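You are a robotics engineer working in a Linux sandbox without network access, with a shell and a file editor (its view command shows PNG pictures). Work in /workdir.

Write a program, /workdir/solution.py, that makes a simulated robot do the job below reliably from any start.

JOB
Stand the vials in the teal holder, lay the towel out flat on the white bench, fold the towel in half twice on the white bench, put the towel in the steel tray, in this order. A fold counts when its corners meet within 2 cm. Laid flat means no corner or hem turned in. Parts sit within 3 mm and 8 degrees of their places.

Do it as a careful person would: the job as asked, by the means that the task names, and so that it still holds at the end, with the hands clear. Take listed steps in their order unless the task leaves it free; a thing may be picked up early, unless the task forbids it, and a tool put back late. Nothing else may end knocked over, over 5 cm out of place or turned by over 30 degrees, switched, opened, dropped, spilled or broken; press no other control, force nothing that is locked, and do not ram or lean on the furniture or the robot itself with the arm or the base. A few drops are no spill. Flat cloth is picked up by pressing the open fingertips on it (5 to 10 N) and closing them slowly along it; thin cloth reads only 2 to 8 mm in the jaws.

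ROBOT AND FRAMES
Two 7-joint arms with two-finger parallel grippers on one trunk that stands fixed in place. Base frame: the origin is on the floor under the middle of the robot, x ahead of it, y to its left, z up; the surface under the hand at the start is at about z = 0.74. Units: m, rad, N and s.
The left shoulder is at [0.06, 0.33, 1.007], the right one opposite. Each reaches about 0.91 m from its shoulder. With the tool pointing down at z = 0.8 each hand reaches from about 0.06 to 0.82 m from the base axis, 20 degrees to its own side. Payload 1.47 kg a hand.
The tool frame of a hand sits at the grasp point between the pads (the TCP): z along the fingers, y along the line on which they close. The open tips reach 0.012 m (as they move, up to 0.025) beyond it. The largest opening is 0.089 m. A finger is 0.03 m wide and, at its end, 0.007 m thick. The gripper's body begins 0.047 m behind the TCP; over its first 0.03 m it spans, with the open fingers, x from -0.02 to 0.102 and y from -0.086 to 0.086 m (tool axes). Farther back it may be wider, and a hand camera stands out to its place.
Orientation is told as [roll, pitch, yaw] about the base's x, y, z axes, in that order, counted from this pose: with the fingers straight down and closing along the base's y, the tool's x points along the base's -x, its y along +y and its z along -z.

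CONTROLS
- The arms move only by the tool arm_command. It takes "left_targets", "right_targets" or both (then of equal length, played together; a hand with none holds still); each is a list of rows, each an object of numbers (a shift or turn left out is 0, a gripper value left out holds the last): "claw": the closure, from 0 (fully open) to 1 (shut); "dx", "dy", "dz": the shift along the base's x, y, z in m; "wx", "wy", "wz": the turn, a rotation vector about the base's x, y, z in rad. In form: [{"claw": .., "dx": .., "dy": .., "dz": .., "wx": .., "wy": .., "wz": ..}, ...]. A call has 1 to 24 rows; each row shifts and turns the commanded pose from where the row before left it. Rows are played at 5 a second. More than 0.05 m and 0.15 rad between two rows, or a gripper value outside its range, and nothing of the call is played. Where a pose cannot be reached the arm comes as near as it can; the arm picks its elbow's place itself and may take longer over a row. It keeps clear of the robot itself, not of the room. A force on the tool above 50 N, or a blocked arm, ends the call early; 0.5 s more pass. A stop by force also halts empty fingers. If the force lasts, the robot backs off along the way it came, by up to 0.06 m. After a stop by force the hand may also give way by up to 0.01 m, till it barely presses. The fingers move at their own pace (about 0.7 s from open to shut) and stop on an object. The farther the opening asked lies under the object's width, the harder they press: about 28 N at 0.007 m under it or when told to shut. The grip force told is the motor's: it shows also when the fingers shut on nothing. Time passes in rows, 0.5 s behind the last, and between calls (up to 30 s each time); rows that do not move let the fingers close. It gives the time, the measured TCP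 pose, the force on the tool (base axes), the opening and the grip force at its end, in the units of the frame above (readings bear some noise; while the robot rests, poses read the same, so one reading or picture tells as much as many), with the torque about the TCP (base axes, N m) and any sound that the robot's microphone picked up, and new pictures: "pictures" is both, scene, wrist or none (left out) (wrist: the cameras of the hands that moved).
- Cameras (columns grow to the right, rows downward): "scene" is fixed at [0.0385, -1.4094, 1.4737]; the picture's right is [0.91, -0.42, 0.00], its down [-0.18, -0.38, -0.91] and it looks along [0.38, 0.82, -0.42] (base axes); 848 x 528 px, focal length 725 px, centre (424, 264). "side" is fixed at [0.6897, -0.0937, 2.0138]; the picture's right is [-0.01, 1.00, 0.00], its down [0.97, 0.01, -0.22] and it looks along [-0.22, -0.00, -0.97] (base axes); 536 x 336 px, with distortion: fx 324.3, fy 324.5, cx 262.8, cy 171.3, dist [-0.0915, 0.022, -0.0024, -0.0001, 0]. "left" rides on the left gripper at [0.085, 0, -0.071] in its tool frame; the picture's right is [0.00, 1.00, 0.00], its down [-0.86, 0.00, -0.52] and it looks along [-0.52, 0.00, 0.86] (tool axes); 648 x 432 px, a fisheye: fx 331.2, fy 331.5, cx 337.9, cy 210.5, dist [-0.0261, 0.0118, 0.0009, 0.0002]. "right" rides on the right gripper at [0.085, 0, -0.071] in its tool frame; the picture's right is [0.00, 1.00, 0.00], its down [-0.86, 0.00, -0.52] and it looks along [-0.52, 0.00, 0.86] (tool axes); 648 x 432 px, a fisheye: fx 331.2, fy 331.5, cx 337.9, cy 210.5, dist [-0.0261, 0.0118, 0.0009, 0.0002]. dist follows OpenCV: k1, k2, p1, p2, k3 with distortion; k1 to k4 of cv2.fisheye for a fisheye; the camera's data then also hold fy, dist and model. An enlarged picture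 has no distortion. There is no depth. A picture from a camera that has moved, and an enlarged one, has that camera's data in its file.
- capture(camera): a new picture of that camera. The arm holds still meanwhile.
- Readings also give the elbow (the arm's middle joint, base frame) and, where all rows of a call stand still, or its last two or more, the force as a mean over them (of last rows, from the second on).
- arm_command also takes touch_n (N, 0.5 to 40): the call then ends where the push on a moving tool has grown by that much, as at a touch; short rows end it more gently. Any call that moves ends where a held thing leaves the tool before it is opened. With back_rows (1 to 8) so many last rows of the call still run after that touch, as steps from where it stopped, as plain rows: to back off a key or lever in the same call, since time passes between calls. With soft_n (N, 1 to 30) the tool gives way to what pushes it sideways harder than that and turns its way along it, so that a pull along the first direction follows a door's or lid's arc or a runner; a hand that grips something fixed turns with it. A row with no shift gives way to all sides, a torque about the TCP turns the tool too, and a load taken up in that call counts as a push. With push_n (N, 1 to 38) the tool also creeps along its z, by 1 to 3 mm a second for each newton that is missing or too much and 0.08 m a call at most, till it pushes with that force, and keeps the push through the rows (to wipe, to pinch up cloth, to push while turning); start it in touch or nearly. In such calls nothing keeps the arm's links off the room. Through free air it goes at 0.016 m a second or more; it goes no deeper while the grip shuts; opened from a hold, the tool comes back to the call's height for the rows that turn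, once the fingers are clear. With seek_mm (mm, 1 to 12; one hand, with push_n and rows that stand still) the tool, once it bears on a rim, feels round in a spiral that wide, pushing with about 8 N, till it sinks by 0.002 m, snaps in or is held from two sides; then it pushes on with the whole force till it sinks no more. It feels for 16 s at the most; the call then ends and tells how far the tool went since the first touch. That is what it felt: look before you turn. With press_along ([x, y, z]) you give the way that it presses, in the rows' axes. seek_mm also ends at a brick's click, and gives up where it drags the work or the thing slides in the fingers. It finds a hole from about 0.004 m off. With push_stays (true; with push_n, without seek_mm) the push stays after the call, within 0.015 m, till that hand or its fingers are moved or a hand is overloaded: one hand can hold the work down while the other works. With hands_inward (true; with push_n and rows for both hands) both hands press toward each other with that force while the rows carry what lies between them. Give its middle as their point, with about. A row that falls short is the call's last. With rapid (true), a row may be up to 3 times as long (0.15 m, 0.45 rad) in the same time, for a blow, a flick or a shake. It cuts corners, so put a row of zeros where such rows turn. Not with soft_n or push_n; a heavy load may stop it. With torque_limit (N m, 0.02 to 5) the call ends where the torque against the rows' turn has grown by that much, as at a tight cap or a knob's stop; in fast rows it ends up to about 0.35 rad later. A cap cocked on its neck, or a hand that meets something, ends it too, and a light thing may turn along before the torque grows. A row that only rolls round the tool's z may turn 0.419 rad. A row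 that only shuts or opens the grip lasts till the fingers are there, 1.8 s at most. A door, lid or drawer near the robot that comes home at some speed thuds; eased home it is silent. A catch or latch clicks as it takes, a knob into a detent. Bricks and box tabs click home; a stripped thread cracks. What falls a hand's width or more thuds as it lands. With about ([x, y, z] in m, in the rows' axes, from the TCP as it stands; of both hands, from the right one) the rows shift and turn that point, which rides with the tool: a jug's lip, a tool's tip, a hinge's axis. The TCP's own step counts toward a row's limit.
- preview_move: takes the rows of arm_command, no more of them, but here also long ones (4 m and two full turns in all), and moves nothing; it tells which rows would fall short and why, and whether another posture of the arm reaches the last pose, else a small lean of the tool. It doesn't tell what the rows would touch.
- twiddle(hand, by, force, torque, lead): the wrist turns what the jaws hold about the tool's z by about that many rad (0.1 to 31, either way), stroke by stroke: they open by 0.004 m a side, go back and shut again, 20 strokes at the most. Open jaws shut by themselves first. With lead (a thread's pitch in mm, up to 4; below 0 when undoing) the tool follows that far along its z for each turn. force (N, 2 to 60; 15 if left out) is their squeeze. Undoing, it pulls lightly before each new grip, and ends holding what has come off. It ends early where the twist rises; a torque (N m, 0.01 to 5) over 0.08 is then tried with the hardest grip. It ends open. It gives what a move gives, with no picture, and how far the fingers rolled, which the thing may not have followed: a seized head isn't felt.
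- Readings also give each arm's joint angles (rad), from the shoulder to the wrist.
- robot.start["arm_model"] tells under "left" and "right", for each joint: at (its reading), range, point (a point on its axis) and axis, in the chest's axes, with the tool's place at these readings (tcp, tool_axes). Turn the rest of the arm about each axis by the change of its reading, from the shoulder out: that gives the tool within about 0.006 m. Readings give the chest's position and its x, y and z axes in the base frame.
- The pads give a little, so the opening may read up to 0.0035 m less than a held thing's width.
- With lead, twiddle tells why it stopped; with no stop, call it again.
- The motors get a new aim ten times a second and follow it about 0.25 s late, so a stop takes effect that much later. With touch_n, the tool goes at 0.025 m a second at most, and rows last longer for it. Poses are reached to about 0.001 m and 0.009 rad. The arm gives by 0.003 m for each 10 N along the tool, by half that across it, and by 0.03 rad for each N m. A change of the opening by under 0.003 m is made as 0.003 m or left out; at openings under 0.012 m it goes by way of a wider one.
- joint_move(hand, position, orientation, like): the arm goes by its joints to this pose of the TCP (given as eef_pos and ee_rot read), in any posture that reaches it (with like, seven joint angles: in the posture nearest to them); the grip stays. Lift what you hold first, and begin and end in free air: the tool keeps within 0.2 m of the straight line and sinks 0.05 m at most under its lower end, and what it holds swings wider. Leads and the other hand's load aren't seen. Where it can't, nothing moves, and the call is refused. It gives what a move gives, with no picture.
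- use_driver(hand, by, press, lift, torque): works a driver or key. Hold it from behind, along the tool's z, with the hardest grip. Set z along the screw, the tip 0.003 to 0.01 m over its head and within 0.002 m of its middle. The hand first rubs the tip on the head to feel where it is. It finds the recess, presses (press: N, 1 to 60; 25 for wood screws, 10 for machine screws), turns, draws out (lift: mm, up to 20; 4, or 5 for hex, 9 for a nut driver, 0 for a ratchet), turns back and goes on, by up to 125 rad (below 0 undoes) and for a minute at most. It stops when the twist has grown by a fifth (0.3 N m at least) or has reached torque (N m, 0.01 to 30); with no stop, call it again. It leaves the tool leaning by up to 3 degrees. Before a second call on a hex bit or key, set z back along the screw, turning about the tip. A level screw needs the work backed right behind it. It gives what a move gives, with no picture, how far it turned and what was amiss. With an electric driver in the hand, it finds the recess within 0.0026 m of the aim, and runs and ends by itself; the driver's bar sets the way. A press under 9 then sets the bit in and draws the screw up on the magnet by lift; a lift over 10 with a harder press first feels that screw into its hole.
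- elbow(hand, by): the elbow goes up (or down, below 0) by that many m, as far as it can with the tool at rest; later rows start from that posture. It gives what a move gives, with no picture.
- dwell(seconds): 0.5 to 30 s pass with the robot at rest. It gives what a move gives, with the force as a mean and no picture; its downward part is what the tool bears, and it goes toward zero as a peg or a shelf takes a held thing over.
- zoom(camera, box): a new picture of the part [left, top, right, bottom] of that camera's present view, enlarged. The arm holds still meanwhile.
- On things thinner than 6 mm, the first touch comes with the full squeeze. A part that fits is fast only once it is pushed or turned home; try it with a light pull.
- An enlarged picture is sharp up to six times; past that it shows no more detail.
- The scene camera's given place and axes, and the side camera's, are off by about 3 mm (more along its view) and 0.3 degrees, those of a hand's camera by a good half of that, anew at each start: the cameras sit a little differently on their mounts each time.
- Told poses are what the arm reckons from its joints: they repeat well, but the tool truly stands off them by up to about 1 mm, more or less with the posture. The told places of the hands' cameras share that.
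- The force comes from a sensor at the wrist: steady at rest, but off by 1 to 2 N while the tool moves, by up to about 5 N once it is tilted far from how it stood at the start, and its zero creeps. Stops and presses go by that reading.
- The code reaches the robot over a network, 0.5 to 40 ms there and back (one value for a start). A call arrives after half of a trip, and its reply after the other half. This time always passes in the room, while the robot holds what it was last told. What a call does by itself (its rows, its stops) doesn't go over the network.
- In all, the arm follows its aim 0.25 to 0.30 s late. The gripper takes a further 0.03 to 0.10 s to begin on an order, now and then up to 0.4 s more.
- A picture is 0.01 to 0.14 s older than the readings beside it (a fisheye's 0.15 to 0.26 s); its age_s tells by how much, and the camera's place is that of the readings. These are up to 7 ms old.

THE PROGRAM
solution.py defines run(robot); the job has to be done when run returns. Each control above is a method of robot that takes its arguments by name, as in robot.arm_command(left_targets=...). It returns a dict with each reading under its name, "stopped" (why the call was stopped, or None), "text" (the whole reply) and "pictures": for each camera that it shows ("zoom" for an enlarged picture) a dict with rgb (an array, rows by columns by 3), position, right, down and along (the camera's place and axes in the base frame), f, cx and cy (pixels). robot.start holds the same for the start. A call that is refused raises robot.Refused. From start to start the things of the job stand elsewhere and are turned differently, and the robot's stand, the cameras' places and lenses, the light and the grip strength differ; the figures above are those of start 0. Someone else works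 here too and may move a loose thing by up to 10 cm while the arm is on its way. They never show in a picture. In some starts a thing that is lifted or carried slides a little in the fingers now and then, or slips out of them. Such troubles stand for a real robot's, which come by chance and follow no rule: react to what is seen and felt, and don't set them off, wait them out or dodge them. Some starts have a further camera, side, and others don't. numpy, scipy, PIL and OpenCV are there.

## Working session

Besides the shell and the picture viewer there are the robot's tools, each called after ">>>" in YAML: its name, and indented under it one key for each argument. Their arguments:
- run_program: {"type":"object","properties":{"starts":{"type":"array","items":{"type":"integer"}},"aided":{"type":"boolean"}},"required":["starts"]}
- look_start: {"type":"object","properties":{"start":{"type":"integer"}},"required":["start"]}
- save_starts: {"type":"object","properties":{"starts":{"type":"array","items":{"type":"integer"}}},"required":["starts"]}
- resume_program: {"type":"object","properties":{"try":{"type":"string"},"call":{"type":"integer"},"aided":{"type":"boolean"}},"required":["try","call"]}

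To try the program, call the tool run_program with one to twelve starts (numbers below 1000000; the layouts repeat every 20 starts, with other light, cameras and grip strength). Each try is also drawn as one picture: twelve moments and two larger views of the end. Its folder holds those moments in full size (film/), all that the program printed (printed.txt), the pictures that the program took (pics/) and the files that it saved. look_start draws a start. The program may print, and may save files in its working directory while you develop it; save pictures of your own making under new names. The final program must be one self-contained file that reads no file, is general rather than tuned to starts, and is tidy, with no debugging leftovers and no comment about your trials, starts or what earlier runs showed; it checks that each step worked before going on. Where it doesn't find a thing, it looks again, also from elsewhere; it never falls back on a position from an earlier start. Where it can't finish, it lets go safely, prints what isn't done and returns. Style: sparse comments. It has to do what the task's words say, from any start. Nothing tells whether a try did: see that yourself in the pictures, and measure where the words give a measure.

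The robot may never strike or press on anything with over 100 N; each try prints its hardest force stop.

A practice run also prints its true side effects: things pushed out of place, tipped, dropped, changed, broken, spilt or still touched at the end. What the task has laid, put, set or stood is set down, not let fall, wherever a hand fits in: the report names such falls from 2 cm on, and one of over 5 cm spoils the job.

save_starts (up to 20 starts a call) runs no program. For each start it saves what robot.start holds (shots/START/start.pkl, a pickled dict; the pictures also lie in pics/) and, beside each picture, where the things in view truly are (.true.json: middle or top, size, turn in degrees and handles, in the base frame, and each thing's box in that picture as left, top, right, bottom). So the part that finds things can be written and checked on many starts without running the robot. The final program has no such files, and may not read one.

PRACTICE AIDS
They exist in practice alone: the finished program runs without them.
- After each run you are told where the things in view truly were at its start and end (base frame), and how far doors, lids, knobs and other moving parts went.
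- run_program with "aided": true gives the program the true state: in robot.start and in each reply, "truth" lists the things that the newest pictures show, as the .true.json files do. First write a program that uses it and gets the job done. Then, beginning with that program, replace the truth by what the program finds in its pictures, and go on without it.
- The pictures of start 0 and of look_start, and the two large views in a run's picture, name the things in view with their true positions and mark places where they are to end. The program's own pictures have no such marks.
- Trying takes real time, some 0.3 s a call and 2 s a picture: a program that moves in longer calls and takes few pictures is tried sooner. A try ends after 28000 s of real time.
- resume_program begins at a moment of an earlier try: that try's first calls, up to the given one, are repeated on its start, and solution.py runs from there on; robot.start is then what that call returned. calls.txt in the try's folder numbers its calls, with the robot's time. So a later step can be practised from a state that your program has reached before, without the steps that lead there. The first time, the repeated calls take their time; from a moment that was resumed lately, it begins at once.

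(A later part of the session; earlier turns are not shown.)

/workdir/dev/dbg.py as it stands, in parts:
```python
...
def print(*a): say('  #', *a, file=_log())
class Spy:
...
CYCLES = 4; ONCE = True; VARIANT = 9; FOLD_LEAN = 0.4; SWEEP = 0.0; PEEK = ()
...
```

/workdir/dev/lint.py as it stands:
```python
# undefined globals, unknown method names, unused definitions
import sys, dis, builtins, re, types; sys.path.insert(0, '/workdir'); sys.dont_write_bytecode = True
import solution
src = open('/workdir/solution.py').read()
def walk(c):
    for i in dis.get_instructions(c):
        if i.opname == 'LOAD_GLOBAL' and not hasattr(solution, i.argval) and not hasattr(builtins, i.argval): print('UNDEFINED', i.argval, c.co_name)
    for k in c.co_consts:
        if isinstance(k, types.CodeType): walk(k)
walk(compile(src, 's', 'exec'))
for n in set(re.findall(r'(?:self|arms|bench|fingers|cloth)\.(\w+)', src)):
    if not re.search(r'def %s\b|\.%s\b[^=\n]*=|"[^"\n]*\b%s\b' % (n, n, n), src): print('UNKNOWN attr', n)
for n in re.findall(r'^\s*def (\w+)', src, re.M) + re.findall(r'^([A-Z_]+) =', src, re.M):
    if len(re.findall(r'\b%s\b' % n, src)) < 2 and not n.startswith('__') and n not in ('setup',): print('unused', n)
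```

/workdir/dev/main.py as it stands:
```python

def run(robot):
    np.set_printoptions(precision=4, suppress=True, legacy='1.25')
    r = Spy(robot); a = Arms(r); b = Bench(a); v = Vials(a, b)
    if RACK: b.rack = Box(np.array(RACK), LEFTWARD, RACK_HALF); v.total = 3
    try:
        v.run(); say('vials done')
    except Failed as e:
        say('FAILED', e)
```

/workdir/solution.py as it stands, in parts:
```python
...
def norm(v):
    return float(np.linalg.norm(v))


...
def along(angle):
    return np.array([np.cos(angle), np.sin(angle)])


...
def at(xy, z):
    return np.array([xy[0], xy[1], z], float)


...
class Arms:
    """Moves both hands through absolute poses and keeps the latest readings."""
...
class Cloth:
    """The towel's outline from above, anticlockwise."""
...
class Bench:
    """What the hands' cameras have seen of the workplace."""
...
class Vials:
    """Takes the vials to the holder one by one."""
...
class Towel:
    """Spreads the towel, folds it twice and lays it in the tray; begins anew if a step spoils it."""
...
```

View /workdir/view/s.png

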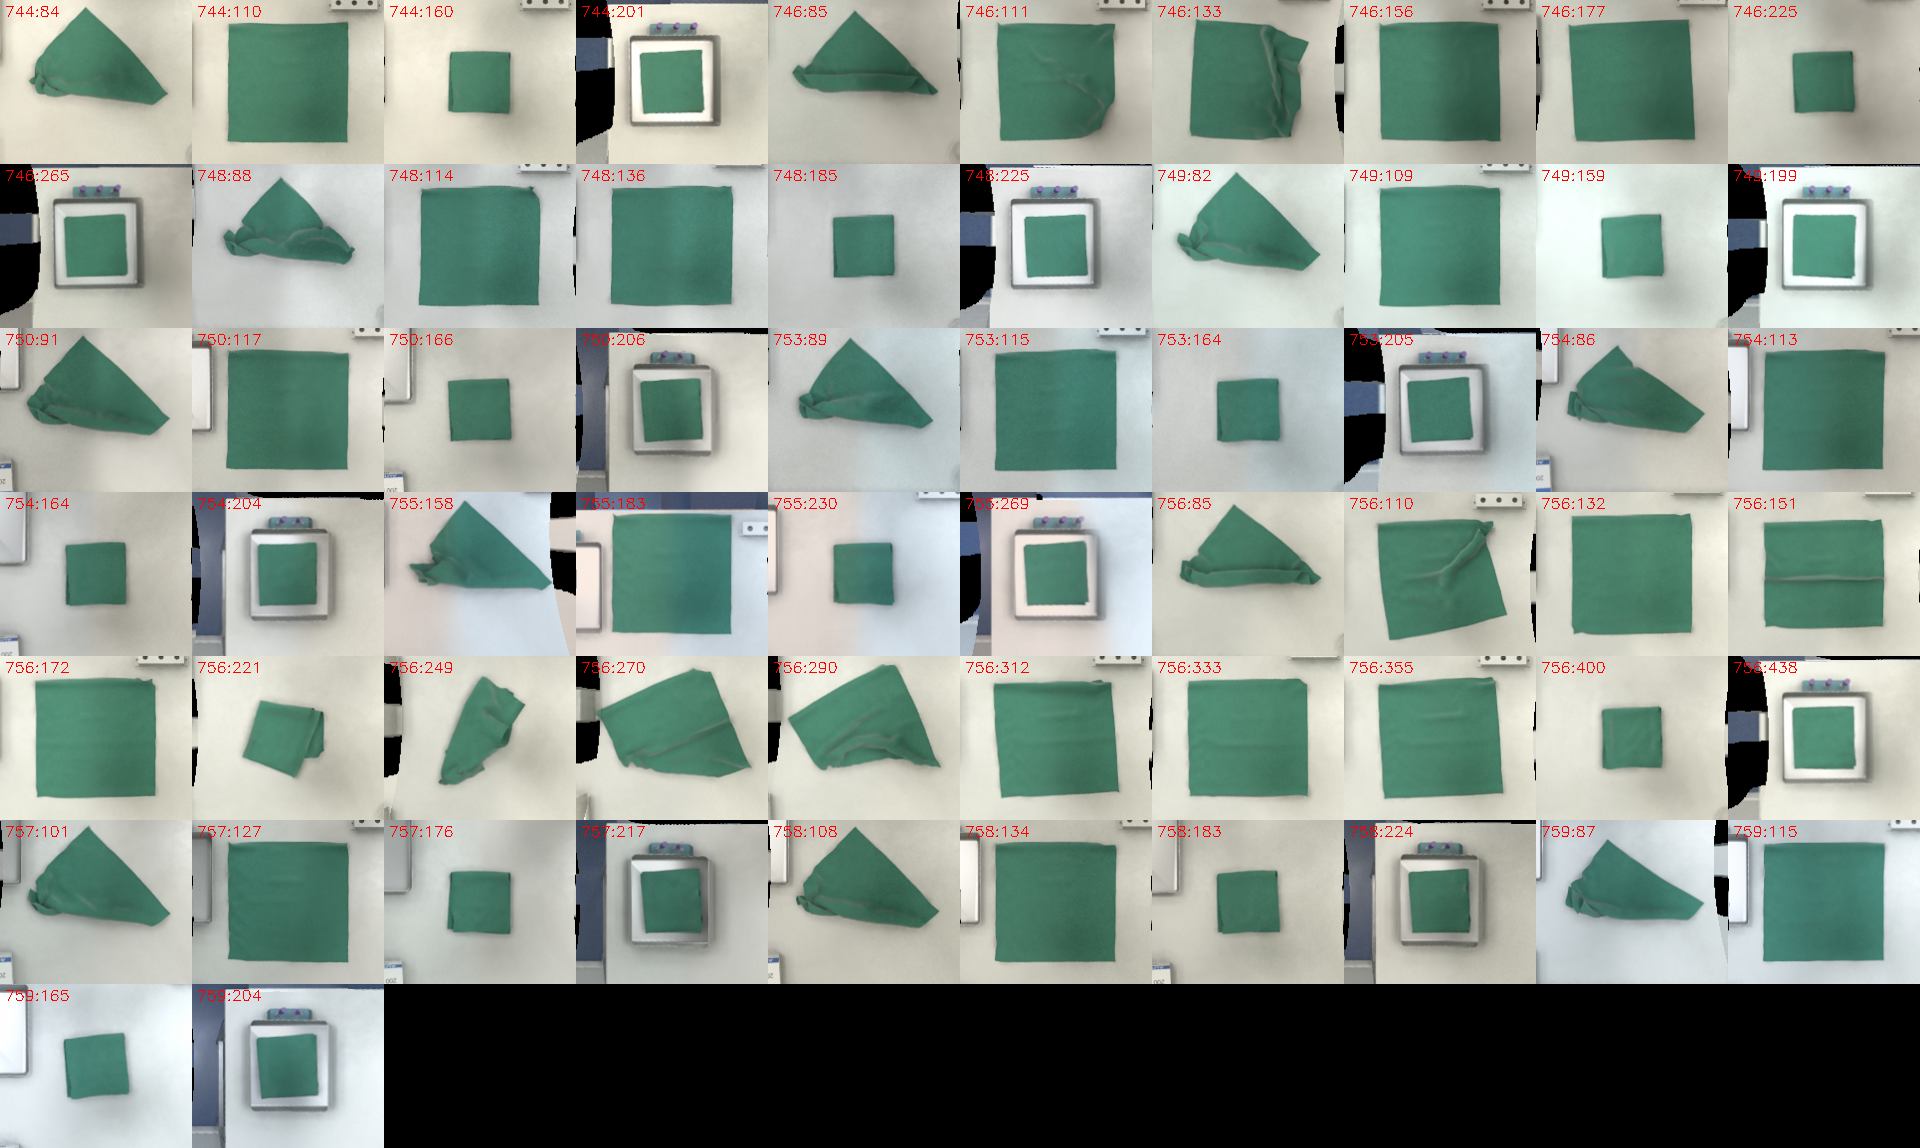

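```bash
cd /workdir && cmp solution.py old/solution112.py && echo same && python3 - <<'E'
import numpy as np, itertools
C={744:[[0.437,-0.33,0.754],[0.437,-0.335,0.756],[0.441,-0.334,0.745],[0.441,-0.33,0.747]],
748:[[0.344,-0.322,0.75],[0.342,-0.327,0.753],[0.343,-0.325,0.745],[0.343,-0.322,0.747]],
749:[[0.345,-0.324,0.751],[0.342,-0.332,0.753],[0.348,-0.331,0.745],[0.349,-0.327,0.746]],
750:[[0.337,-0.233,0.751],[0.335,-0.24,0.753],[0.334,-0.242,0.745],[0.334,-0.237,0.746]],
753:[[0.329,-0.336,0.752],[0.327,-0.343,0.753],[0.332,-0.341,0.745],[0.331,-0.336,0.747]],
754:[[0.332,-0.235,0.752],[0.332,-0.239,0.754],[0.334,-0.242,0.745],[0.334,-0.235,0.747]],
755:[[0.483,-0.279,0.748],[0.478,-0.286,0.754],[0.488,-0.285,0.745],[0.487,-0.28,0.747]],
756:[[0.337,-0.332,0.751],[0.335,-0.338,0.754],[0.341,-0.335,0.745],[0.341,-0.332,0.746]],
757:[[0.333,-0.228,0.748],[0.332,-0.233,0.753],[0.341,-0.232,0.745],[0.342,-0.228,0.747]],
758:[[0.336,-0.23,0.75],[0.337,-0.236,0.751],[0.343,-0.234,0.745],[0.343,-0.231,0.747]],
759:[[0.388,-0.187,0.752],[0.384,-0.191,0.754],[0.388,-0.19,0.745],[0.388,-0.185,0.747]],
746:[[0.393,-0.328,0.747],[0.39,-0.335,0.753],[0.392,-0.334,0.745],[0.392,-0.331,0.746]]}
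for k,c in C.items():
    c=np.array(c); print(k, round(1e3*max(np.linalg.norm(a-b) for a,b in itertools.combinations(c,2)),1), end=' | ')
E
echo; for s in 755 757 758; do echo == $s; cut -c1-150 runs/112_start$s/calls.txt | head -$([ $s = 755 ] && echo 115 || echo 72); done
```

```text
same
744 11.7 | 748 8.3 | 749 11.1 | 750 11.2 | 753 10.0 | 754 10.1 | 755 13.5 | 756 11.7 | 757 12.7 | 758 9.5 | 759 10.0 | 746 9.7 | 
== 755
1 2.0 s arm_command
2 2.0 s capture
3 2.1 s capture
4 5.2 s arm_command
5 8.1 s joint_move
6 11.6 s arm_command
7 11.7 s capture
8 13.2 s arm_command
9 14.4 s arm_command
10 15.7 s arm_command
11 20.1 s arm_command
12 20.1 s capture
13 21.5 s arm_command
14 24.6 s arm_command
15 25.6 s arm_command
16 26.8 s arm_command
17 30.7 s arm_command
18 30.7 s capture
19 32.1 s arm_command
20 33.3 s arm_command
21 34.6 s arm_command
22 39.0 s arm_command
23 39.0 s capture
24 40.4 s arm_command
25 43.6 s arm_command
26 44.5 s arm_command
27 45.7 s arm_command
28 49.8 s arm_command
29 49.8 s capture
30 51.4 s arm_command
31 52.5 s arm_command
32 53.9 s arm_command
33 58.2 s arm_command
34 58.2 s capture
35 59.6 s arm_command
36 61.1 s arm_command
37 62.4 s arm_command
38 63.6 s arm_command
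39 80.7 s arm_command
40 82.2 s arm_command
41 85.3 s arm_command
42 87.8 s arm_command
43 89.0 s arm_command
44 90.1 s arm_command
45 93.5 s arm_command
46 93.5 s capture
47 93.5 s capture
48 97.0 s arm_command
49 100.2 s arm_command
50 104.1 s arm_command
51 105.1 s arm_command
52 107.0 s joint_move
53 107.0 s capture
54 108.6 s arm_command
55 108.6 s capture
56 110.3 s arm_command
57 113.7 s arm_command
58 114.9 s arm_command
59 116.0 s arm_command
60 118.8 s arm_command
61 120.1 s arm_command
62 121.1 s arm_command
63 123.4 s arm_command
64 124.8 s arm_command
65 125.7 s arm_command
66 129.0 s arm_command
67 130.9 s arm_command
68 133.6 s arm_command
69 134.5 s arm_command
70 135.8 s arm_command
71 138.4 s arm_command
72 141.2 s arm_command
73 142.5 s arm_command
74 142.5 s capture
75 142.6 s capture
76 145.9 s arm_command
77 148.7 s arm_command
78 152.0 s arm_command
79 153.0 s arm_command
80 156.5 s joint_move
81 156.5 s capture
82 158.1 s arm_command
83 158.1 s capture
84 159.1 s arm_command
85 164.5 s arm_command
86 165.2 s arm_command
87 165.2 s capture
88 166.6 s arm_command
89 167.8 s arm_command
90 169.3 s arm_command
91 172.7 s arm_command
92 172.7 s capture
93 174.1 s arm_command
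94 177.1 s arm_command
95 178.0 s arm_command
96 179.2 s arm_command
97 182.3 s arm_command
98 182.4 s capture
99 182.4 s capture
100 185.7 s arm_command
101 188.8 s arm_command
102 189.8 s arm_command
103 189.8 s capture
104 189.8 s capture
105 192.7 s arm_command
106 195.4 s arm_command
107 195.4 s capture
108 195.5 s capture
109 197.1 s arm_command
110 197.8 s arm_command
111 199.0 s arm_command
112 204.5 s arm_command
113 205.9 s arm_command
114 208.0 s arm_command
115 209.2 s arm_command
== 757
1 2.0 s arm_command
2 5.5 s arm_command
3 6.8 s arm_command
4 6.8 s capture
5 6.9 s capture
6 10.0 s arm_command
7 13.1 s joint_move
8 16.7 s arm_command
9 16.7 s capture
10 18.1 s arm_command
11 19.2 s arm_command
12 20.6 s arm_command
13 24.9 s arm_command
14 24.9 s capture
15 26.3 s arm_command
16 29.2 s arm_command
17 30.6 s arm_command
18 31.9 s arm_command
19 35.8 s arm_command
20 35.8 s capture
21 37.2 s arm_command
22 38.4 s arm_command
23 39.7 s arm_command
24 44.1 s arm_command
25 44.1 s capture
26 45.5 s arm_command
27 48.6 s arm_command
28 49.8 s arm_command
29 50.9 s arm_command
30 54.9 s arm_command
31 54.9 s capture
32 56.3 s arm_command
33 57.2 s arm_command
34 58.7 s arm_command
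35 63.3 s arm_command
36 63.3 s capture
37 64.7 s arm_command
38 67.8 s arm_command
39 69.0 s arm_command
40 70.1 s arm_command
41 73.5 s arm_command
42 73.5 s capture
43 73.5 s capture
44 76.8 s arm_command
45 81.0 s arm_command
46 81.9 s arm_command
47 81.9 s capture
48 82.0 s capture
49 84.7 s arm_command
50 87.2 s arm_command
51 87.2 s capture
52 87.3 s capture
53 88.9 s arm_command
54 89.6 s arm_command
55 90.8 s arm_command
56 91.9 s arm_command
57 93.3 s arm_command
58 94.6 s arm_command
59 95.8 s arm_command
60 97.1 s arm_command
61 98.3 s arm_command
62 99.4 s arm_command
63 105.0 s arm_command
64 106.4 s arm_command
65 107.5 s arm_command
66 108.9 s arm_command
67 110.0 s arm_command
68 111.2 s arm_command
69 112.3 s arm_command
70 113.8 s arm_command
71 117.2 s arm_command
72 122.6 s arm_command
== 758
1 1.8 s arm_command
2 1.8 s capture
3 1.9 s capture
4 5.0 s arm_command
5 7.8 s joint_move
6 11.4 s arm_command
7 11.5 s capture
8 12.9 s arm_command
9 14.1 s arm_command
10 15.4 s arm_command
11 18.0 s arm_command
12 19.1 s arm_command
13 20.3 s arm_command
14 23.5 s arm_command
15 23.5 s capture
16 23.6 s capture
17 26.9 s arm_command
18 29.1 s arm_command
19 32.5 s arm_command
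20 33.5 s arm_command
21 33.5 s capture
22 35.0 s arm_command
23 35.0 s capture
24 36.0 s arm_command
25 41.4 s arm_command
26 42.2 s arm_command
27 42.2 s capture
28 43.6 s arm_command
29 44.8 s arm_command
30 46.4 s arm_command
31 49.6 s arm_command
32 49.6 s capture
33 51.3 s arm_command
34 54.5 s arm_command
35 55.4 s arm_command
36 56.6 s arm_command
37 60.6 s arm_command
38 60.6 s capture
39 62.0 s arm_command
40 63.2 s arm_command
41 64.6 s arm_command
42 69.2 s arm_command
43 69.2 s capture
44 70.8 s arm_command
45 73.8 s arm_command
46 74.8 s arm_command
47 75.9 s arm_command
48 80.1 s arm_command
49 80.2 s capture
50 81.7 s arm_command
51 82.9 s arm_command
52 84.3 s arm_command
53 88.9 s arm_command
54 88.9 s capture
55 90.5 s arm_command
56 93.7 s arm_command
57 95.1 s arm_command
58 96.3 s arm_command
59 99.5 s arm_command
60 99.5 s capture
61 99.6 s capture
62 102.2 s arm_command
63 105.7 s arm_command
64 106.7 s arm_command
65 109.3 s joint_move
66 109.4 s capture
67 109.5 s capture
68 112.3 s arm_command
69 114.7 s arm_command
70 114.7 s capture
71 114.8 s capture
72 116.4 s arm_command
```

View /workdir/runs/112_start755/film.png

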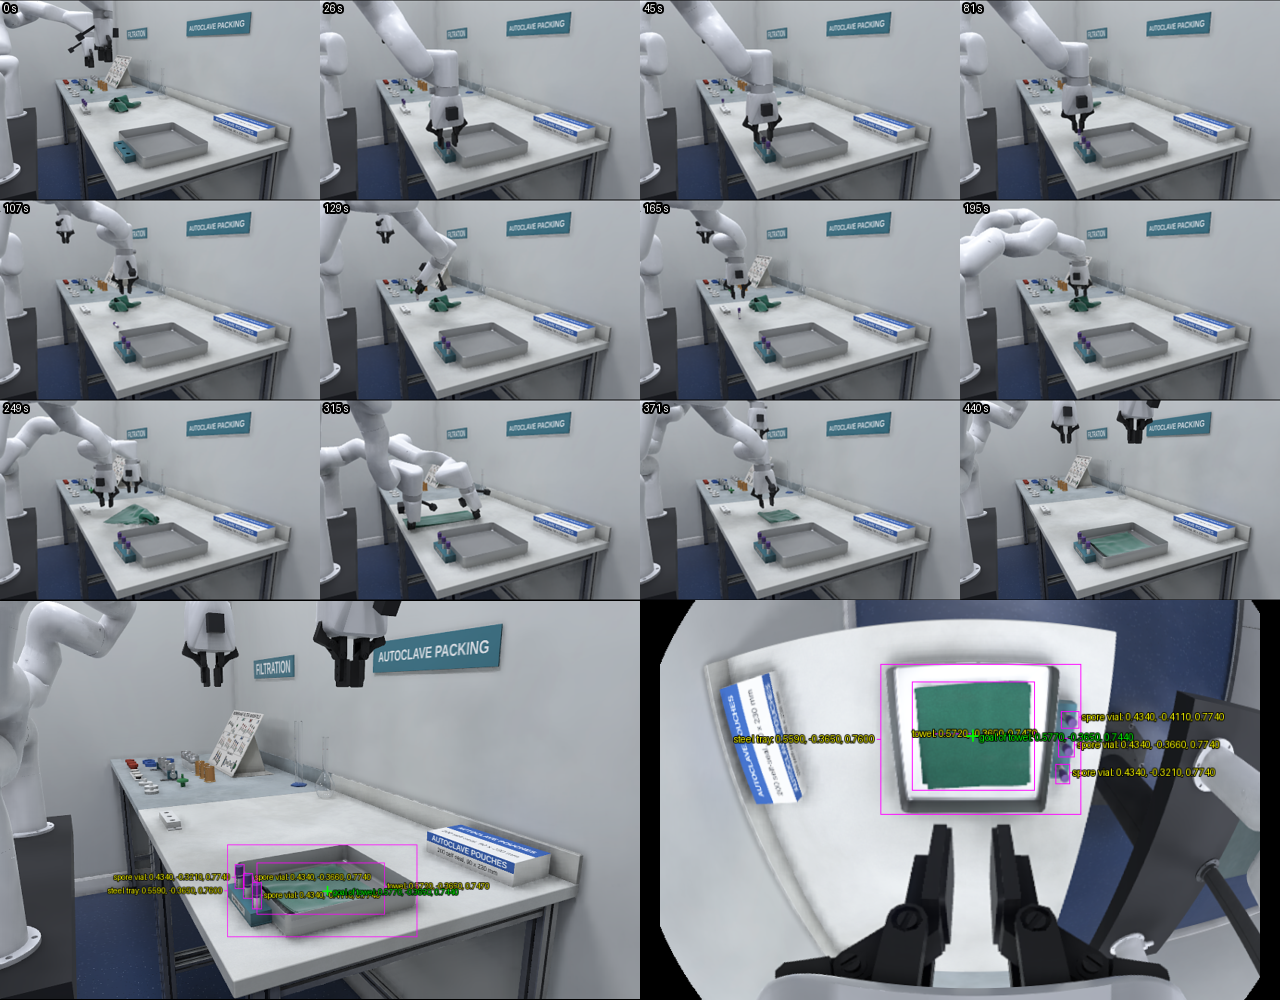

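```bash
cd /workdir && ls runs/112_start755/pics/*.png | head -20 | xargs -n1 basename | tr '\n' ' '; echo; ls runs/112_start758/pics/*.png | head -12 | xargs -n1 basename | tr '\n' ' '; echo; ls runs/112_start756/pics/*.png | xargs -n1 basename | tr '\n' ' '; echo; cat dev/sheet.py; grep -n "def plan_image" -A14 dev/*.py | head -40; grep -n "def sheet" -A16 dev/*.py | head -30
```

```text
000_left.png 000_right.png 000_scene.png 000_side.png 002_left.png 003_right.png 009_right.png 015_right.png 023_right.png 029_right.png 037_right.png 043_right.png 059_left.png 060_right.png 068_right.png 070_right.png 093_left.png 094_right.png 102_right.png 104_right.png 
000_left.png 000_right.png 000_scene.png 000_side.png 002_left.png 003_right.png 008_right.png 019_left.png 020_right.png 026_right.png 029_right.png 034_right.png 
000_left.png 000_right.png 000_scene.png 000_side.png 002_left.png 003_right.png 008_right.png 015_right.png 023_right.png 029_right.png 037_right.png 043_right.png 050_left.png 051_right.png 058_left.png 059_right.png 063_left.png 064_right.png 084_left.png 085_right.png 089_left.png 090_right.png 109_left.png 110_right.png 112_left.png 113_right.png 131_left.png 132_right.png 136_left.png 137_right.png 150_left.png 151_right.png 154_left.png 155_right.png 171_left.png 172_right.png 175_left.png 176_right.png 194_left.png 208_left.png 210_left.png 220_left.png 221_right.png 229_right.png 248_left.png 249_right.png 252_left.png 253_right.png 269_left.png 270_right.png 272_left.png 273_right.png 289_left.png 290_right.png 293_left.png 294_right.png 311_left.png 312_right.png 314_left.png 315_right.png 332_left.png 333_right.png 336_left.png 337_right.png 354_left.png 355_right.png 358_left.png 359_right.png 375_left.png 388_left.png 390_left.png 399_left.png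 400_right.png 402_right.png 413_left.png 428_left.png 433_left.png 437_left.png 438_right.png 
import sys, cv2, pickle, numpy as np
def loadpic(f):
    d=pickle.load(open(f,'rb'))
    if 'png' in d['pic']: d['pic']['rgb']=cv2.imdecode(d['pic'].pop('png'),1)
    return d
def load(f):
    if f.endswith('.pkl'):
        return np.uint8(255*(loadpic(f)['pic']['rgb'][:,:,::-1]/255.)**0.65).copy()
    return cv2.imread(f)
def sheet(out, ims, cols=3, w=560, names=None):
    cells=[]
    for i,im in enumerate(ims):
        s=w/im.shape[1]; im=cv2.resize(im,None,fx=s,fy=s,interpolation=cv2.INTER_AREA)[:, :w]
        if names: cv2.putText(im,names[i],(4,16),0,0.5,(0,0,255),1)
        cells.append(im)
    rows=[]
    for i in range(0,len(cells),cols):
        cs=cells[i:i+cols]; h=max(c.shape[0] for c in cs)
        row=np.zeros((h,w*cols,3),np.uint8)
        for j,c in enumerate(cs): row[:c.shape[0],j*w:j*w+c.shape[1]]=c
        rows.append(row)
    cv2.imwrite(out,np.vstack(rows))
if __name__=='__main__':
    cols=int(sys.argv[1]); w=int(sys.argv[2]); fs=sys.argv[3:]
    sheet('/workdir/view/s.png',[load(f) for f in fs],cols,w,[f.split('/')[-1][:-4] for f in fs])
dev/story.py:4:def plan_image(vs, centre=(0.53, 0.0), half=(0.3, 0.36), cell=0.003):
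dev/story.py-5-    g = grid(np.array(centre), along(0.0), half, cell); tot = 0; w = 1e-9
dev/story.py-6-    for v in vs:
dev/story.py-7-        c = v.sample(np.dstack([v.rgb, v.clear]), g, CLOTH_Z); n = (((g - v.origin[:2]) ** 2).sum(2) + 0.05) ** -8 * (c[..., 3] > 0.99)
dev/story.py-8-        tot = tot + c[..., :3] * n[..., None]; w = w + n
dev/story.py-9-    im = np.uint8(np.clip(255 * (tot / w[..., None] / 255) ** 0.75, 0, 255))[:, :, ::-1].copy()
dev/story.py-10-    for t in vs[-1].truth or []:
dev/story.py-11-        if t['name'] == 'towel':
dev/story.py-12-            for i, p in enumerate(t['own_corners']):
dev/story.py-13-                q = np.rint((p[:2] - g[0, 0]) / cell).astype(int); cv2.circle(im, (q[1], q[0]), 2, [(0,0,255),(255,0,0),(0,255,255),(255,0,255)][i], -1)
dev/story.py-14-    return im
dev/story.py-15-def looks(d):
dev/story.py-16-    fs = sorted(glob.glob(d + '/p*_left.pkl')); out = []
dev/story.py-17-    for f in fs:
dev/story.py-18-        n = int(re.search(r'p(\d+)_left', f).group(1)); g = '%s/p%03d_right.pkl' % (d, n + 1)
dev/sheet.py:10:def sheet(out, ims, cols=3, w=560, names=None):
dev/sheet.py-11-    cells=[]
dev/sheet.py-12-    for i,im in enumerate(ims):
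dev/sheet.py-13-        s=w/im.shape[1]; im=cv2.resize(im,None,fx=s,fy=s,interpolation=cv2.INTER_AREA)[:, :w]
dev/sheet.py-14-        if names: cv2.putText(im,names[i],(4,16),0,0.5,(0,0,255),1)
dev/sheet.py-15-        cells.append(im)
dev/sheet.py-16-    rows=[]
dev/sheet.py-17-    for i in range(0,len(cells),cols):
dev/sheet.py-18-        cs=cells[i:i+cols]; h=max(c.shape[0] for c in cs)
dev/sheet.py-19-        row=np.zeros((h,w*cols,3),np.uint8)
dev/sheet.py-20-        for j,c in enumerate(cs): row[:c.shape[0],j*w:j*w+c.shape[1]]=c
dev/sheet.py-21-        rows.append(row)
dev/sheet.py-22-    cv2.imwrite(out,np.vstack(rows))
dev/sheet.py-23-if __name__=='__main__':
dev/sheet.py-24-    cols=int(sys.argv[1]); w=int(sys.argv[2]); fs=sys.argv[3:]
dev/sheet.py-25-    sheet('/workdir/view/s.png',[load(f) for f in fs],cols,w,[f.split('/')[-1][:-4] for f in fs])
```

```bash
cd /workdir && A=runs/112_start755/pics; B=runs/112_start758/pics; C=runs/112_start756/pics; python3 dev/sheet.py 3 640 $A/029_right.png $A/043_right.png $A/068_right.png $B/008_right.png $B/019_left.png $B/029_right.png $C/354_left.png $C/358_left.png $C/375_left.png $C/194_left.png $C/208_left.png $C/210_left.png
```

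```text
(no output)
```

View /workdir/view/s.png

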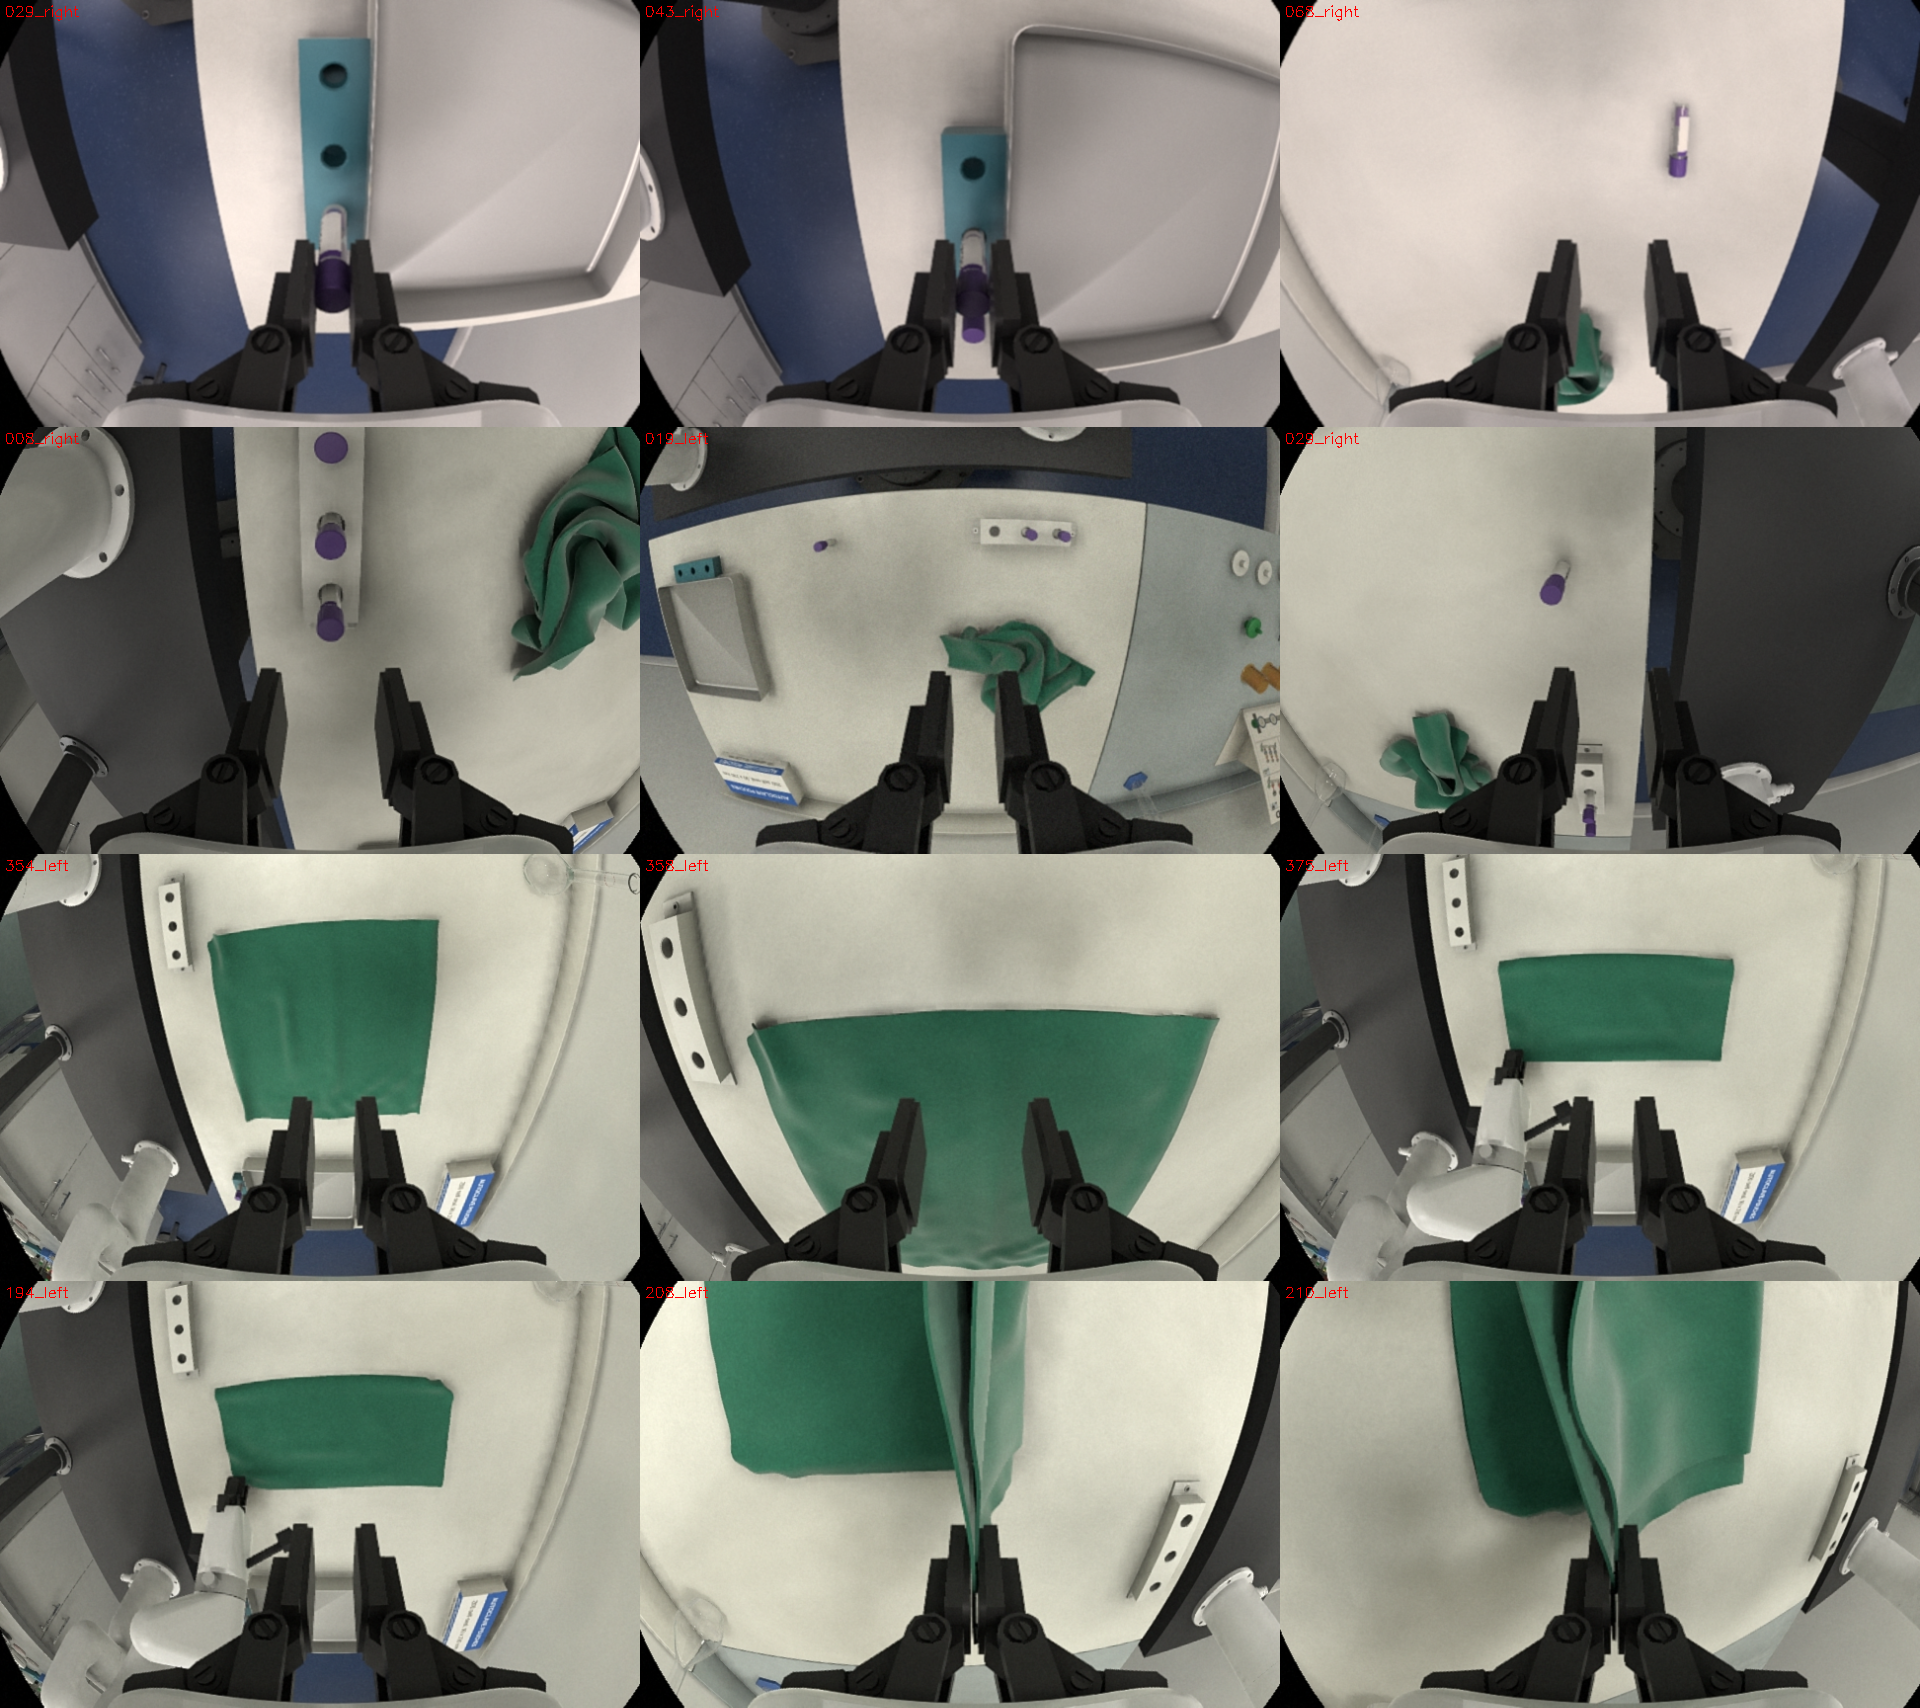

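```bash
cd /workdir && ls -t dev | head -40 | tr '\n' ' '; echo; cat dev/main_fault.py; cat dev/build.sh; cat dev/main_all.py
```

```text
NOTES.md main_fault.py x28.py dbg.py mock.py mis.py x27.py x26.py r25.sh x25.py bulge.py tri.py final.py x24.py rel.py chk.py main_all.py x23.py x22.py ustory.py x21.py ridge.py flat.py main.py curl.py side.py x20.py snap.py stows.py ends.py x13.py clut.py main_towel.py x12.py x11.py x10.py bites.py peeks.py flips.py xv.sh 
FAULTS = {333.536: ('spread', 0, 'left'), 331.293: ('spread', 0, 'right'), 331.486: ('spread', 2, 'right'), 331.65: ('spread', 2, 'left'), 333.506: ('fold_once', 0, 'right'), 333.451: ('strip', 0, ''), 330.977: ('strip', 0, ''), 331.785: ('fold_again', 0, 'left'), 333.43: ('fold_once', 0, 'left'), 333.307: ('spread', 0, 'left'), 333.425: ('strip', 0, ''), 333.495: ('spread', 2, 'right')}

def run(robot):
    global PEEK, CYCLES, ONCE, find_strip
    PEEK = (); CYCLES = 8; ONCE = False
    np.set_printoptions(precision=4, suppress=True, legacy='1.25')
    P = robot.start['pictures']; key = float(sum(P['scene']['position']) + P['left']['f'])
    fault = FAULTS[min(FAULTS, key=lambda k: abs(k - key))]; state = dict(phase='', n=0, done=False)
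    r = Spy(robot); a = Arms(r); b = Bench(a); r.limit = 2900
    print('FAULT', fault)
    def phase(name):
        f = getattr(Towel, name)
        def g(self):
            state.update(phase=name, n=0); return f(self)
        g.__name__ = name; setattr(Towel, name, g)
    for name in ('spread', 'fold_once', 'fold_again', 'stow'): phase(name)
    carry, strip = Fingers.carry, find_strip
    def faulty(self, steps, step):
        state['n'] += 1
        if not state['done'] and (state['phase'], state['n'] - 1) == fault[:2]:
            state['done'] = True; carry(self, steps[:len(steps) // 2 + 1], step); h = fault[2]; print('DROP', h)
            a.go({h: [a.shifted(h, width=0.04)] * 6}); a.go({h: a.shifted(h, width=0.0)})
            return False
        return carry(self, steps, step)
    def find_strip(*x):
        if fault[0] == 'strip' and not state['done']:
            state['done'] = True; return None
        return strip(*x)
    Fingers.carry = faulty
    try:
        Vials(a, b).run()
        Towel(a, b).run()
        print('DONE')
    except Failed as e:
        print('FAILED', e)
    except Exception:
        import traceback; print('FAILED crash', traceback.format_exc())
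    print('real', _time.time() - r.t0)
#!/bin/bash
# build.sh [main file]  -> solution.py with the logging wrapper
cd /workdir; cat src/[a-y]_*.py dev/dbg.py ${1:-dev/main.py} > solution.py; python3 dev/lint.py

def run(robot):
    global PEEK, VARIANT, FOLD_SLACK, CYCLES, ONCE
    PEEK = ('lying',); CYCLES = 5; ONCE = True
    np.set_printoptions(precision=4, suppress=True, legacy='1.25')
    FOLD_SLACK = 0.02
    r = Spy(robot); a = Arms(r); b = Bench(a); r.limit = 2400
    fold, once = Towel.fold_again, Towel.fold_once
    def fold_again(self):
        global PEEK
        PEEK = ('scooped', 'raised', 'lying', 'hang', 'entry'); return fold(self)
    def fold_once(self):
        peek(self, 'lying'); return once(self)
    Towel.fold_again, Towel.fold_once = fold_again, fold_once
    try:
        Vials(a, b).run()
        Towel(a, b).run()
        print('DONE')
    except Failed as e:
        print('FAILED', e)
    except Exception:
        import traceback; print('FAILED crash', traceback.format_exc())
    print('real', _time.time() - r.t0)
```

```bash
cd /workdir && cat > dev/main_moved.py <<'E'

def run(robot):
    global PEEK, CYCLES, ONCE
    import copy
    PEEK = (); CYCLES = 6; ONCE = True
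    np.set_printoptions(precision=4, suppress=True, legacy='1.25')
    P = robot.start['pictures']; rng = np.random.default_rng(int(1e4 * (sum(P['scene']['position']) + P['left']['f'])))
    r = Spy(robot); a = Arms(r); b = Bench(a); r.limit = 1980
    done = set()
    def vec(name):
        if name in done: return None
        done.add(name); v = rng.uniform(0.03, 0.1) * along(rng.uniform(0, 6.283)); print('SHIFT', name, v); return v
    def shift_tray(v):
        b.holder, b.tray = b.holder._replace(centre=b.holder.centre + v), b.tray._replace(centre=b.tray.centre + v)
    def shift_cloth(t, name):
        v = vec(name)
        if v is not None:
            views = [copy.copy(x) for x in t.cloth.views]
            for x in views: x.origin = x.origin + at(v, 0)
            t.cloth = Cloth(views, t.cloth.outline + v, True)
    stock, choose, once, stow, sight = Vials.take_stock, Towel.choose_corners, Towel.fold_once, Towel.stow, Towel.sight_rim
    early = rng.random() < 0.5
    def take_stock(self):
        loose, holes = stock(self); v = vec('holder')
        if v is not None: shift_tray(v); holes = [h + v for h in holes]
        return loose, holes
    def choose_corners(self):
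        if early: shift_cloth(self, 'heap')
        return choose(self)
    def fold_once(self):
        if not early: shift_cloth(self, 'flat')
        return once(self)
    def stow_(self):
        shift_cloth(self, 'pack'); return stow(self)
    stow_.__name__ = 'stow'
    def sight_rim(self, d):
        v = vec('tray')
        if v is not None: shift_tray(v)
        return sight(self, d)
    Vials.take_stock, Towel.choose_corners, Towel.fold_once, Towel.stow, Towel.sight_rim = take_stock, choose_corners, fold_once, stow_, sight_rim
    try:
        Vials(a, b).run()
        Towel(a, b).run()
        print('DONE')
    except Failed as e:
        print('FAILED', e)
    except Exception:
        import traceback; print('FAILED crash', traceback.format_exc())
    print('real', _time.time() - r.t0)
E
cat dev/dbg.py; dev/build.sh dev/main_moved.py && python3 -m py_compile solution.py
```

```text
import time as _time, json as _json
_L = []
def _log():
    if not _L: _L.append(open('log.txt', 'w', buffering=1))
    return _L[0]
say = print
def print(*a): say('  #', *a, file=_log())
class Spy:
    def __init__(s, robot):
        s._r = robot; s.start = robot.start; s.Refused = robot.Refused; s.n = 0; s.truth = robot.start.get('truth'); s.t0 = _time.time()
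        if 'left_eef_pos' not in s.start:
            s.start = dict(s.start, **{k: v for k, v in robot.dwell(seconds=0.5).items() if k != 'pictures'}); s.n = 1
        s.log = _log(); s.pic = 0; s.limit = 1e9
    def towel(s):
        for t in s.truth or []:
            if t['name'] == 'towel': return t
    def corners(s): return np.array(s.towel()['own_corners'])
    def __getattr__(s, name):
        f = getattr(s._r, name)
        def g(**kw):
            if _time.time() - s.t0 > s.limit: raise Failed('dev time limit')
            t = _time.time(); r = f(**kw); s.n += 1
            if r.get('truth'): s.truth = r['truth']
            line = '%d %s %.0fs' % (s.n, name, _time.time() - t)
            if 'clock' in r:
                line += ' t=%.1f' % r['clock']
                for h in HANDS:
                    if h + '_targets' in kw or name != 'arm_command':
                        line += ' %s n%d %s r%s F%s w%.4f g%.0f j7 %.2f' % (h[0].upper(), len(kw.get(h + '_targets', [])), r[h + '_eef_pos'], [round(v, 2) for v in r[h + '_ee_rot']], r[h + '_force'], r[h + '_grip_width'], r[h + '_grip_force'], r[h + '_joint angles'][6])
                line += ' ' + str({k: v for k, v in kw.items() if 'targets' not in k} or '')
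                extra = [l for l in r['text'].split('\n') if not l.startswith(('left_', 'right_', 'chest', 'clock', 'left joints', 'right joints', 'stops so far'))]
                if extra: line += ' !! ' + ' | '.join(extra)[:300]
            else:
                line += ' ' + str({k: v for k, v in kw.items() if 'targets' not in k})
                if name == 'preview_move': line += r['text'][:400]
            for c, p in (r.get('pictures') or {}).items():
                import pickle
                q = dict(p); q['png'] = cv2.imencode('.png', q.pop('rgb'))[1]
                pickle.dump(dict(pic=q, truth=r.get('truth')), open('p%03d_%s.pkl' % (s.n, c), 'wb'))
                tw = [t for t in r.get('truth') or [] if t['name'] == 'towel']
                if tw: line += ' %s open %s top %s' % (tw[0]['own_corners'], tw[0]['lies_open'], tw[0]['top_z'])
            s.log.write(line.replace(', ', ',') + '\n')
            return r
        return g

CYCLES = 4; ONCE = True; VARIANT = 9; FOLD_LEAN = 0.4; SWEEP = 0.0; PEEK = ()
def note(t):
    tw = t.arms.robot.towel()
    if tw:
        c = np.array(tw['own_corners']); d = [norm(c[i] - c[j]) for i in range(4) for j in range(i)]
        print('  TRUE n%d open %.2f top %.3f' % (t.arms.robot.n, tw['lies_open'], tw['top_z']), tw['own_corners'], 'd', (np.sort(d) * 1000).round().astype(int).tolist())
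_scene = []
def peek(t, what):
    if what not in PEEK: return
    a = t.arms
    if what in ('hang', 'lying'):
        if not _scene: _scene.append(View(a.robot.start['pictures']['scene']) if 'scene' in (a.robot.start.get('pictures') or {}) else a.look('scene'))
        v = _scene[0]; p = (a.tips('left') + a.tips('right')) / 2; p[2] = (p[2] + .74) / 2
        R = max(0.15, 0.6 * norm(a.tips('left') - a.tips('right')), p[2] - .7)
        if what == 'lying': p = at(t.cloth.box.centre, .75); R = t.cloth.box.half.max() * 1.25
        u = v.project(p); k = R * v.focal[0] / norm(p - v.origin)
        try: a.zoom('scene', [max(0, u[0] - 1.2 * k), max(0, u[1] - k), min(v.level.shape[1], u[0] + 1.2 * k), min(v.level.shape[0], u[1] + k)])
        except a.robot.Refused: pass
    if what == 'raised':
        u = _scene[0].project(a.tips('right') + [.03, .04, -0.02]); a.zoom('scene', [u[0] - 54, u[1] - 40, u[0] + 54, u[1] + 40])
    elif 'end' in PEEK:
        if not _scene: _scene.append(a.look('scene'))
        u = _scene[0].project(a.tips('right') - [0, 0, 0.005]); a.zoom('scene', [u[0] - 24, u[1] - 24, u[0] + 24, u[1] + 24])
        a.zoom('right', [338 - 60, 255 - 70, 338 + 60, 255 + 50])
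    elif what in ('scooped', 'turned', 'entry', 'pat'): a.zoom('left', [338 - 200, 255 - 120, 338 + 200, 255 + 130])
    elif what not in ('hang', 'lying'):
        for h in HANDS: a.zoom(h, [338 - 150, 255 - 150, 338 + 150, 255 + 50])
    print('  peek', what, a.robot.n, [a.width(h) for h in HANDS]); note(t)

def setup(robot, ox=0.0, oy=0.0):
    """For resumed tries: the known furniture by hand."""
    np.set_printoptions(precision=4, suppress=True, legacy='1.25')
    r = Spy(robot); a = Arms(r); b = Bench(a); o = np.array([ox, oy])
    b.holder = Box(o + [.284, -.415], along(np.pi / 2), HOLDER_HALF); b.tray = Box(o + [.427, -.415], along(0), np.full(2, TRAY_HALF)); b.rack = Box(o + [.261, .195], along(np.pi / 2), RACK_HALF)
    t = Towel.__new__(Towel); t.arms = a; t.bench = b; t.cloth = None; t.shunned = []; t.heaped = False; t.fingers = Fingers(a); t.to_do = list(TOWEL_STEPS); t.held_hem = -AHEAD
    b.clutter = Box(o + [.543, -.105], along(0), np.array([.334, .489])).gap(PLAN) > 0
    return r, a, b, t

def shot(a, cam, p, R):
    v = _views.get(cam)
    if v is None: v = _views[cam] = a.look(cam)
    u = v.project(p); k = R * v.focal[0] / norm(p - v.origin); H, W = v.level.shape
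    a.zoom(cam, [max(0, u[0] - 1.25 * k), max(0, u[1] - k), min(W, u[0] + 1.25 * k), min(H, u[1] + k)])
_views = {}

unused shot
```

```bash
cd /workdir && ls runs | tail -3 && tail -22 solution.py | head -8
```

```text
112_start757
112_start758
112_start759
        if early: shift_cloth(self, 'heap')
        return choose(self)
    def fold_once(self):
        if not early: shift_cloth(self, 'flat')
        return once(self)
    def stow_(self):
        shift_cloth(self, 'pack'); return stow(self)
    stow_.__name__ = 'stow'
```

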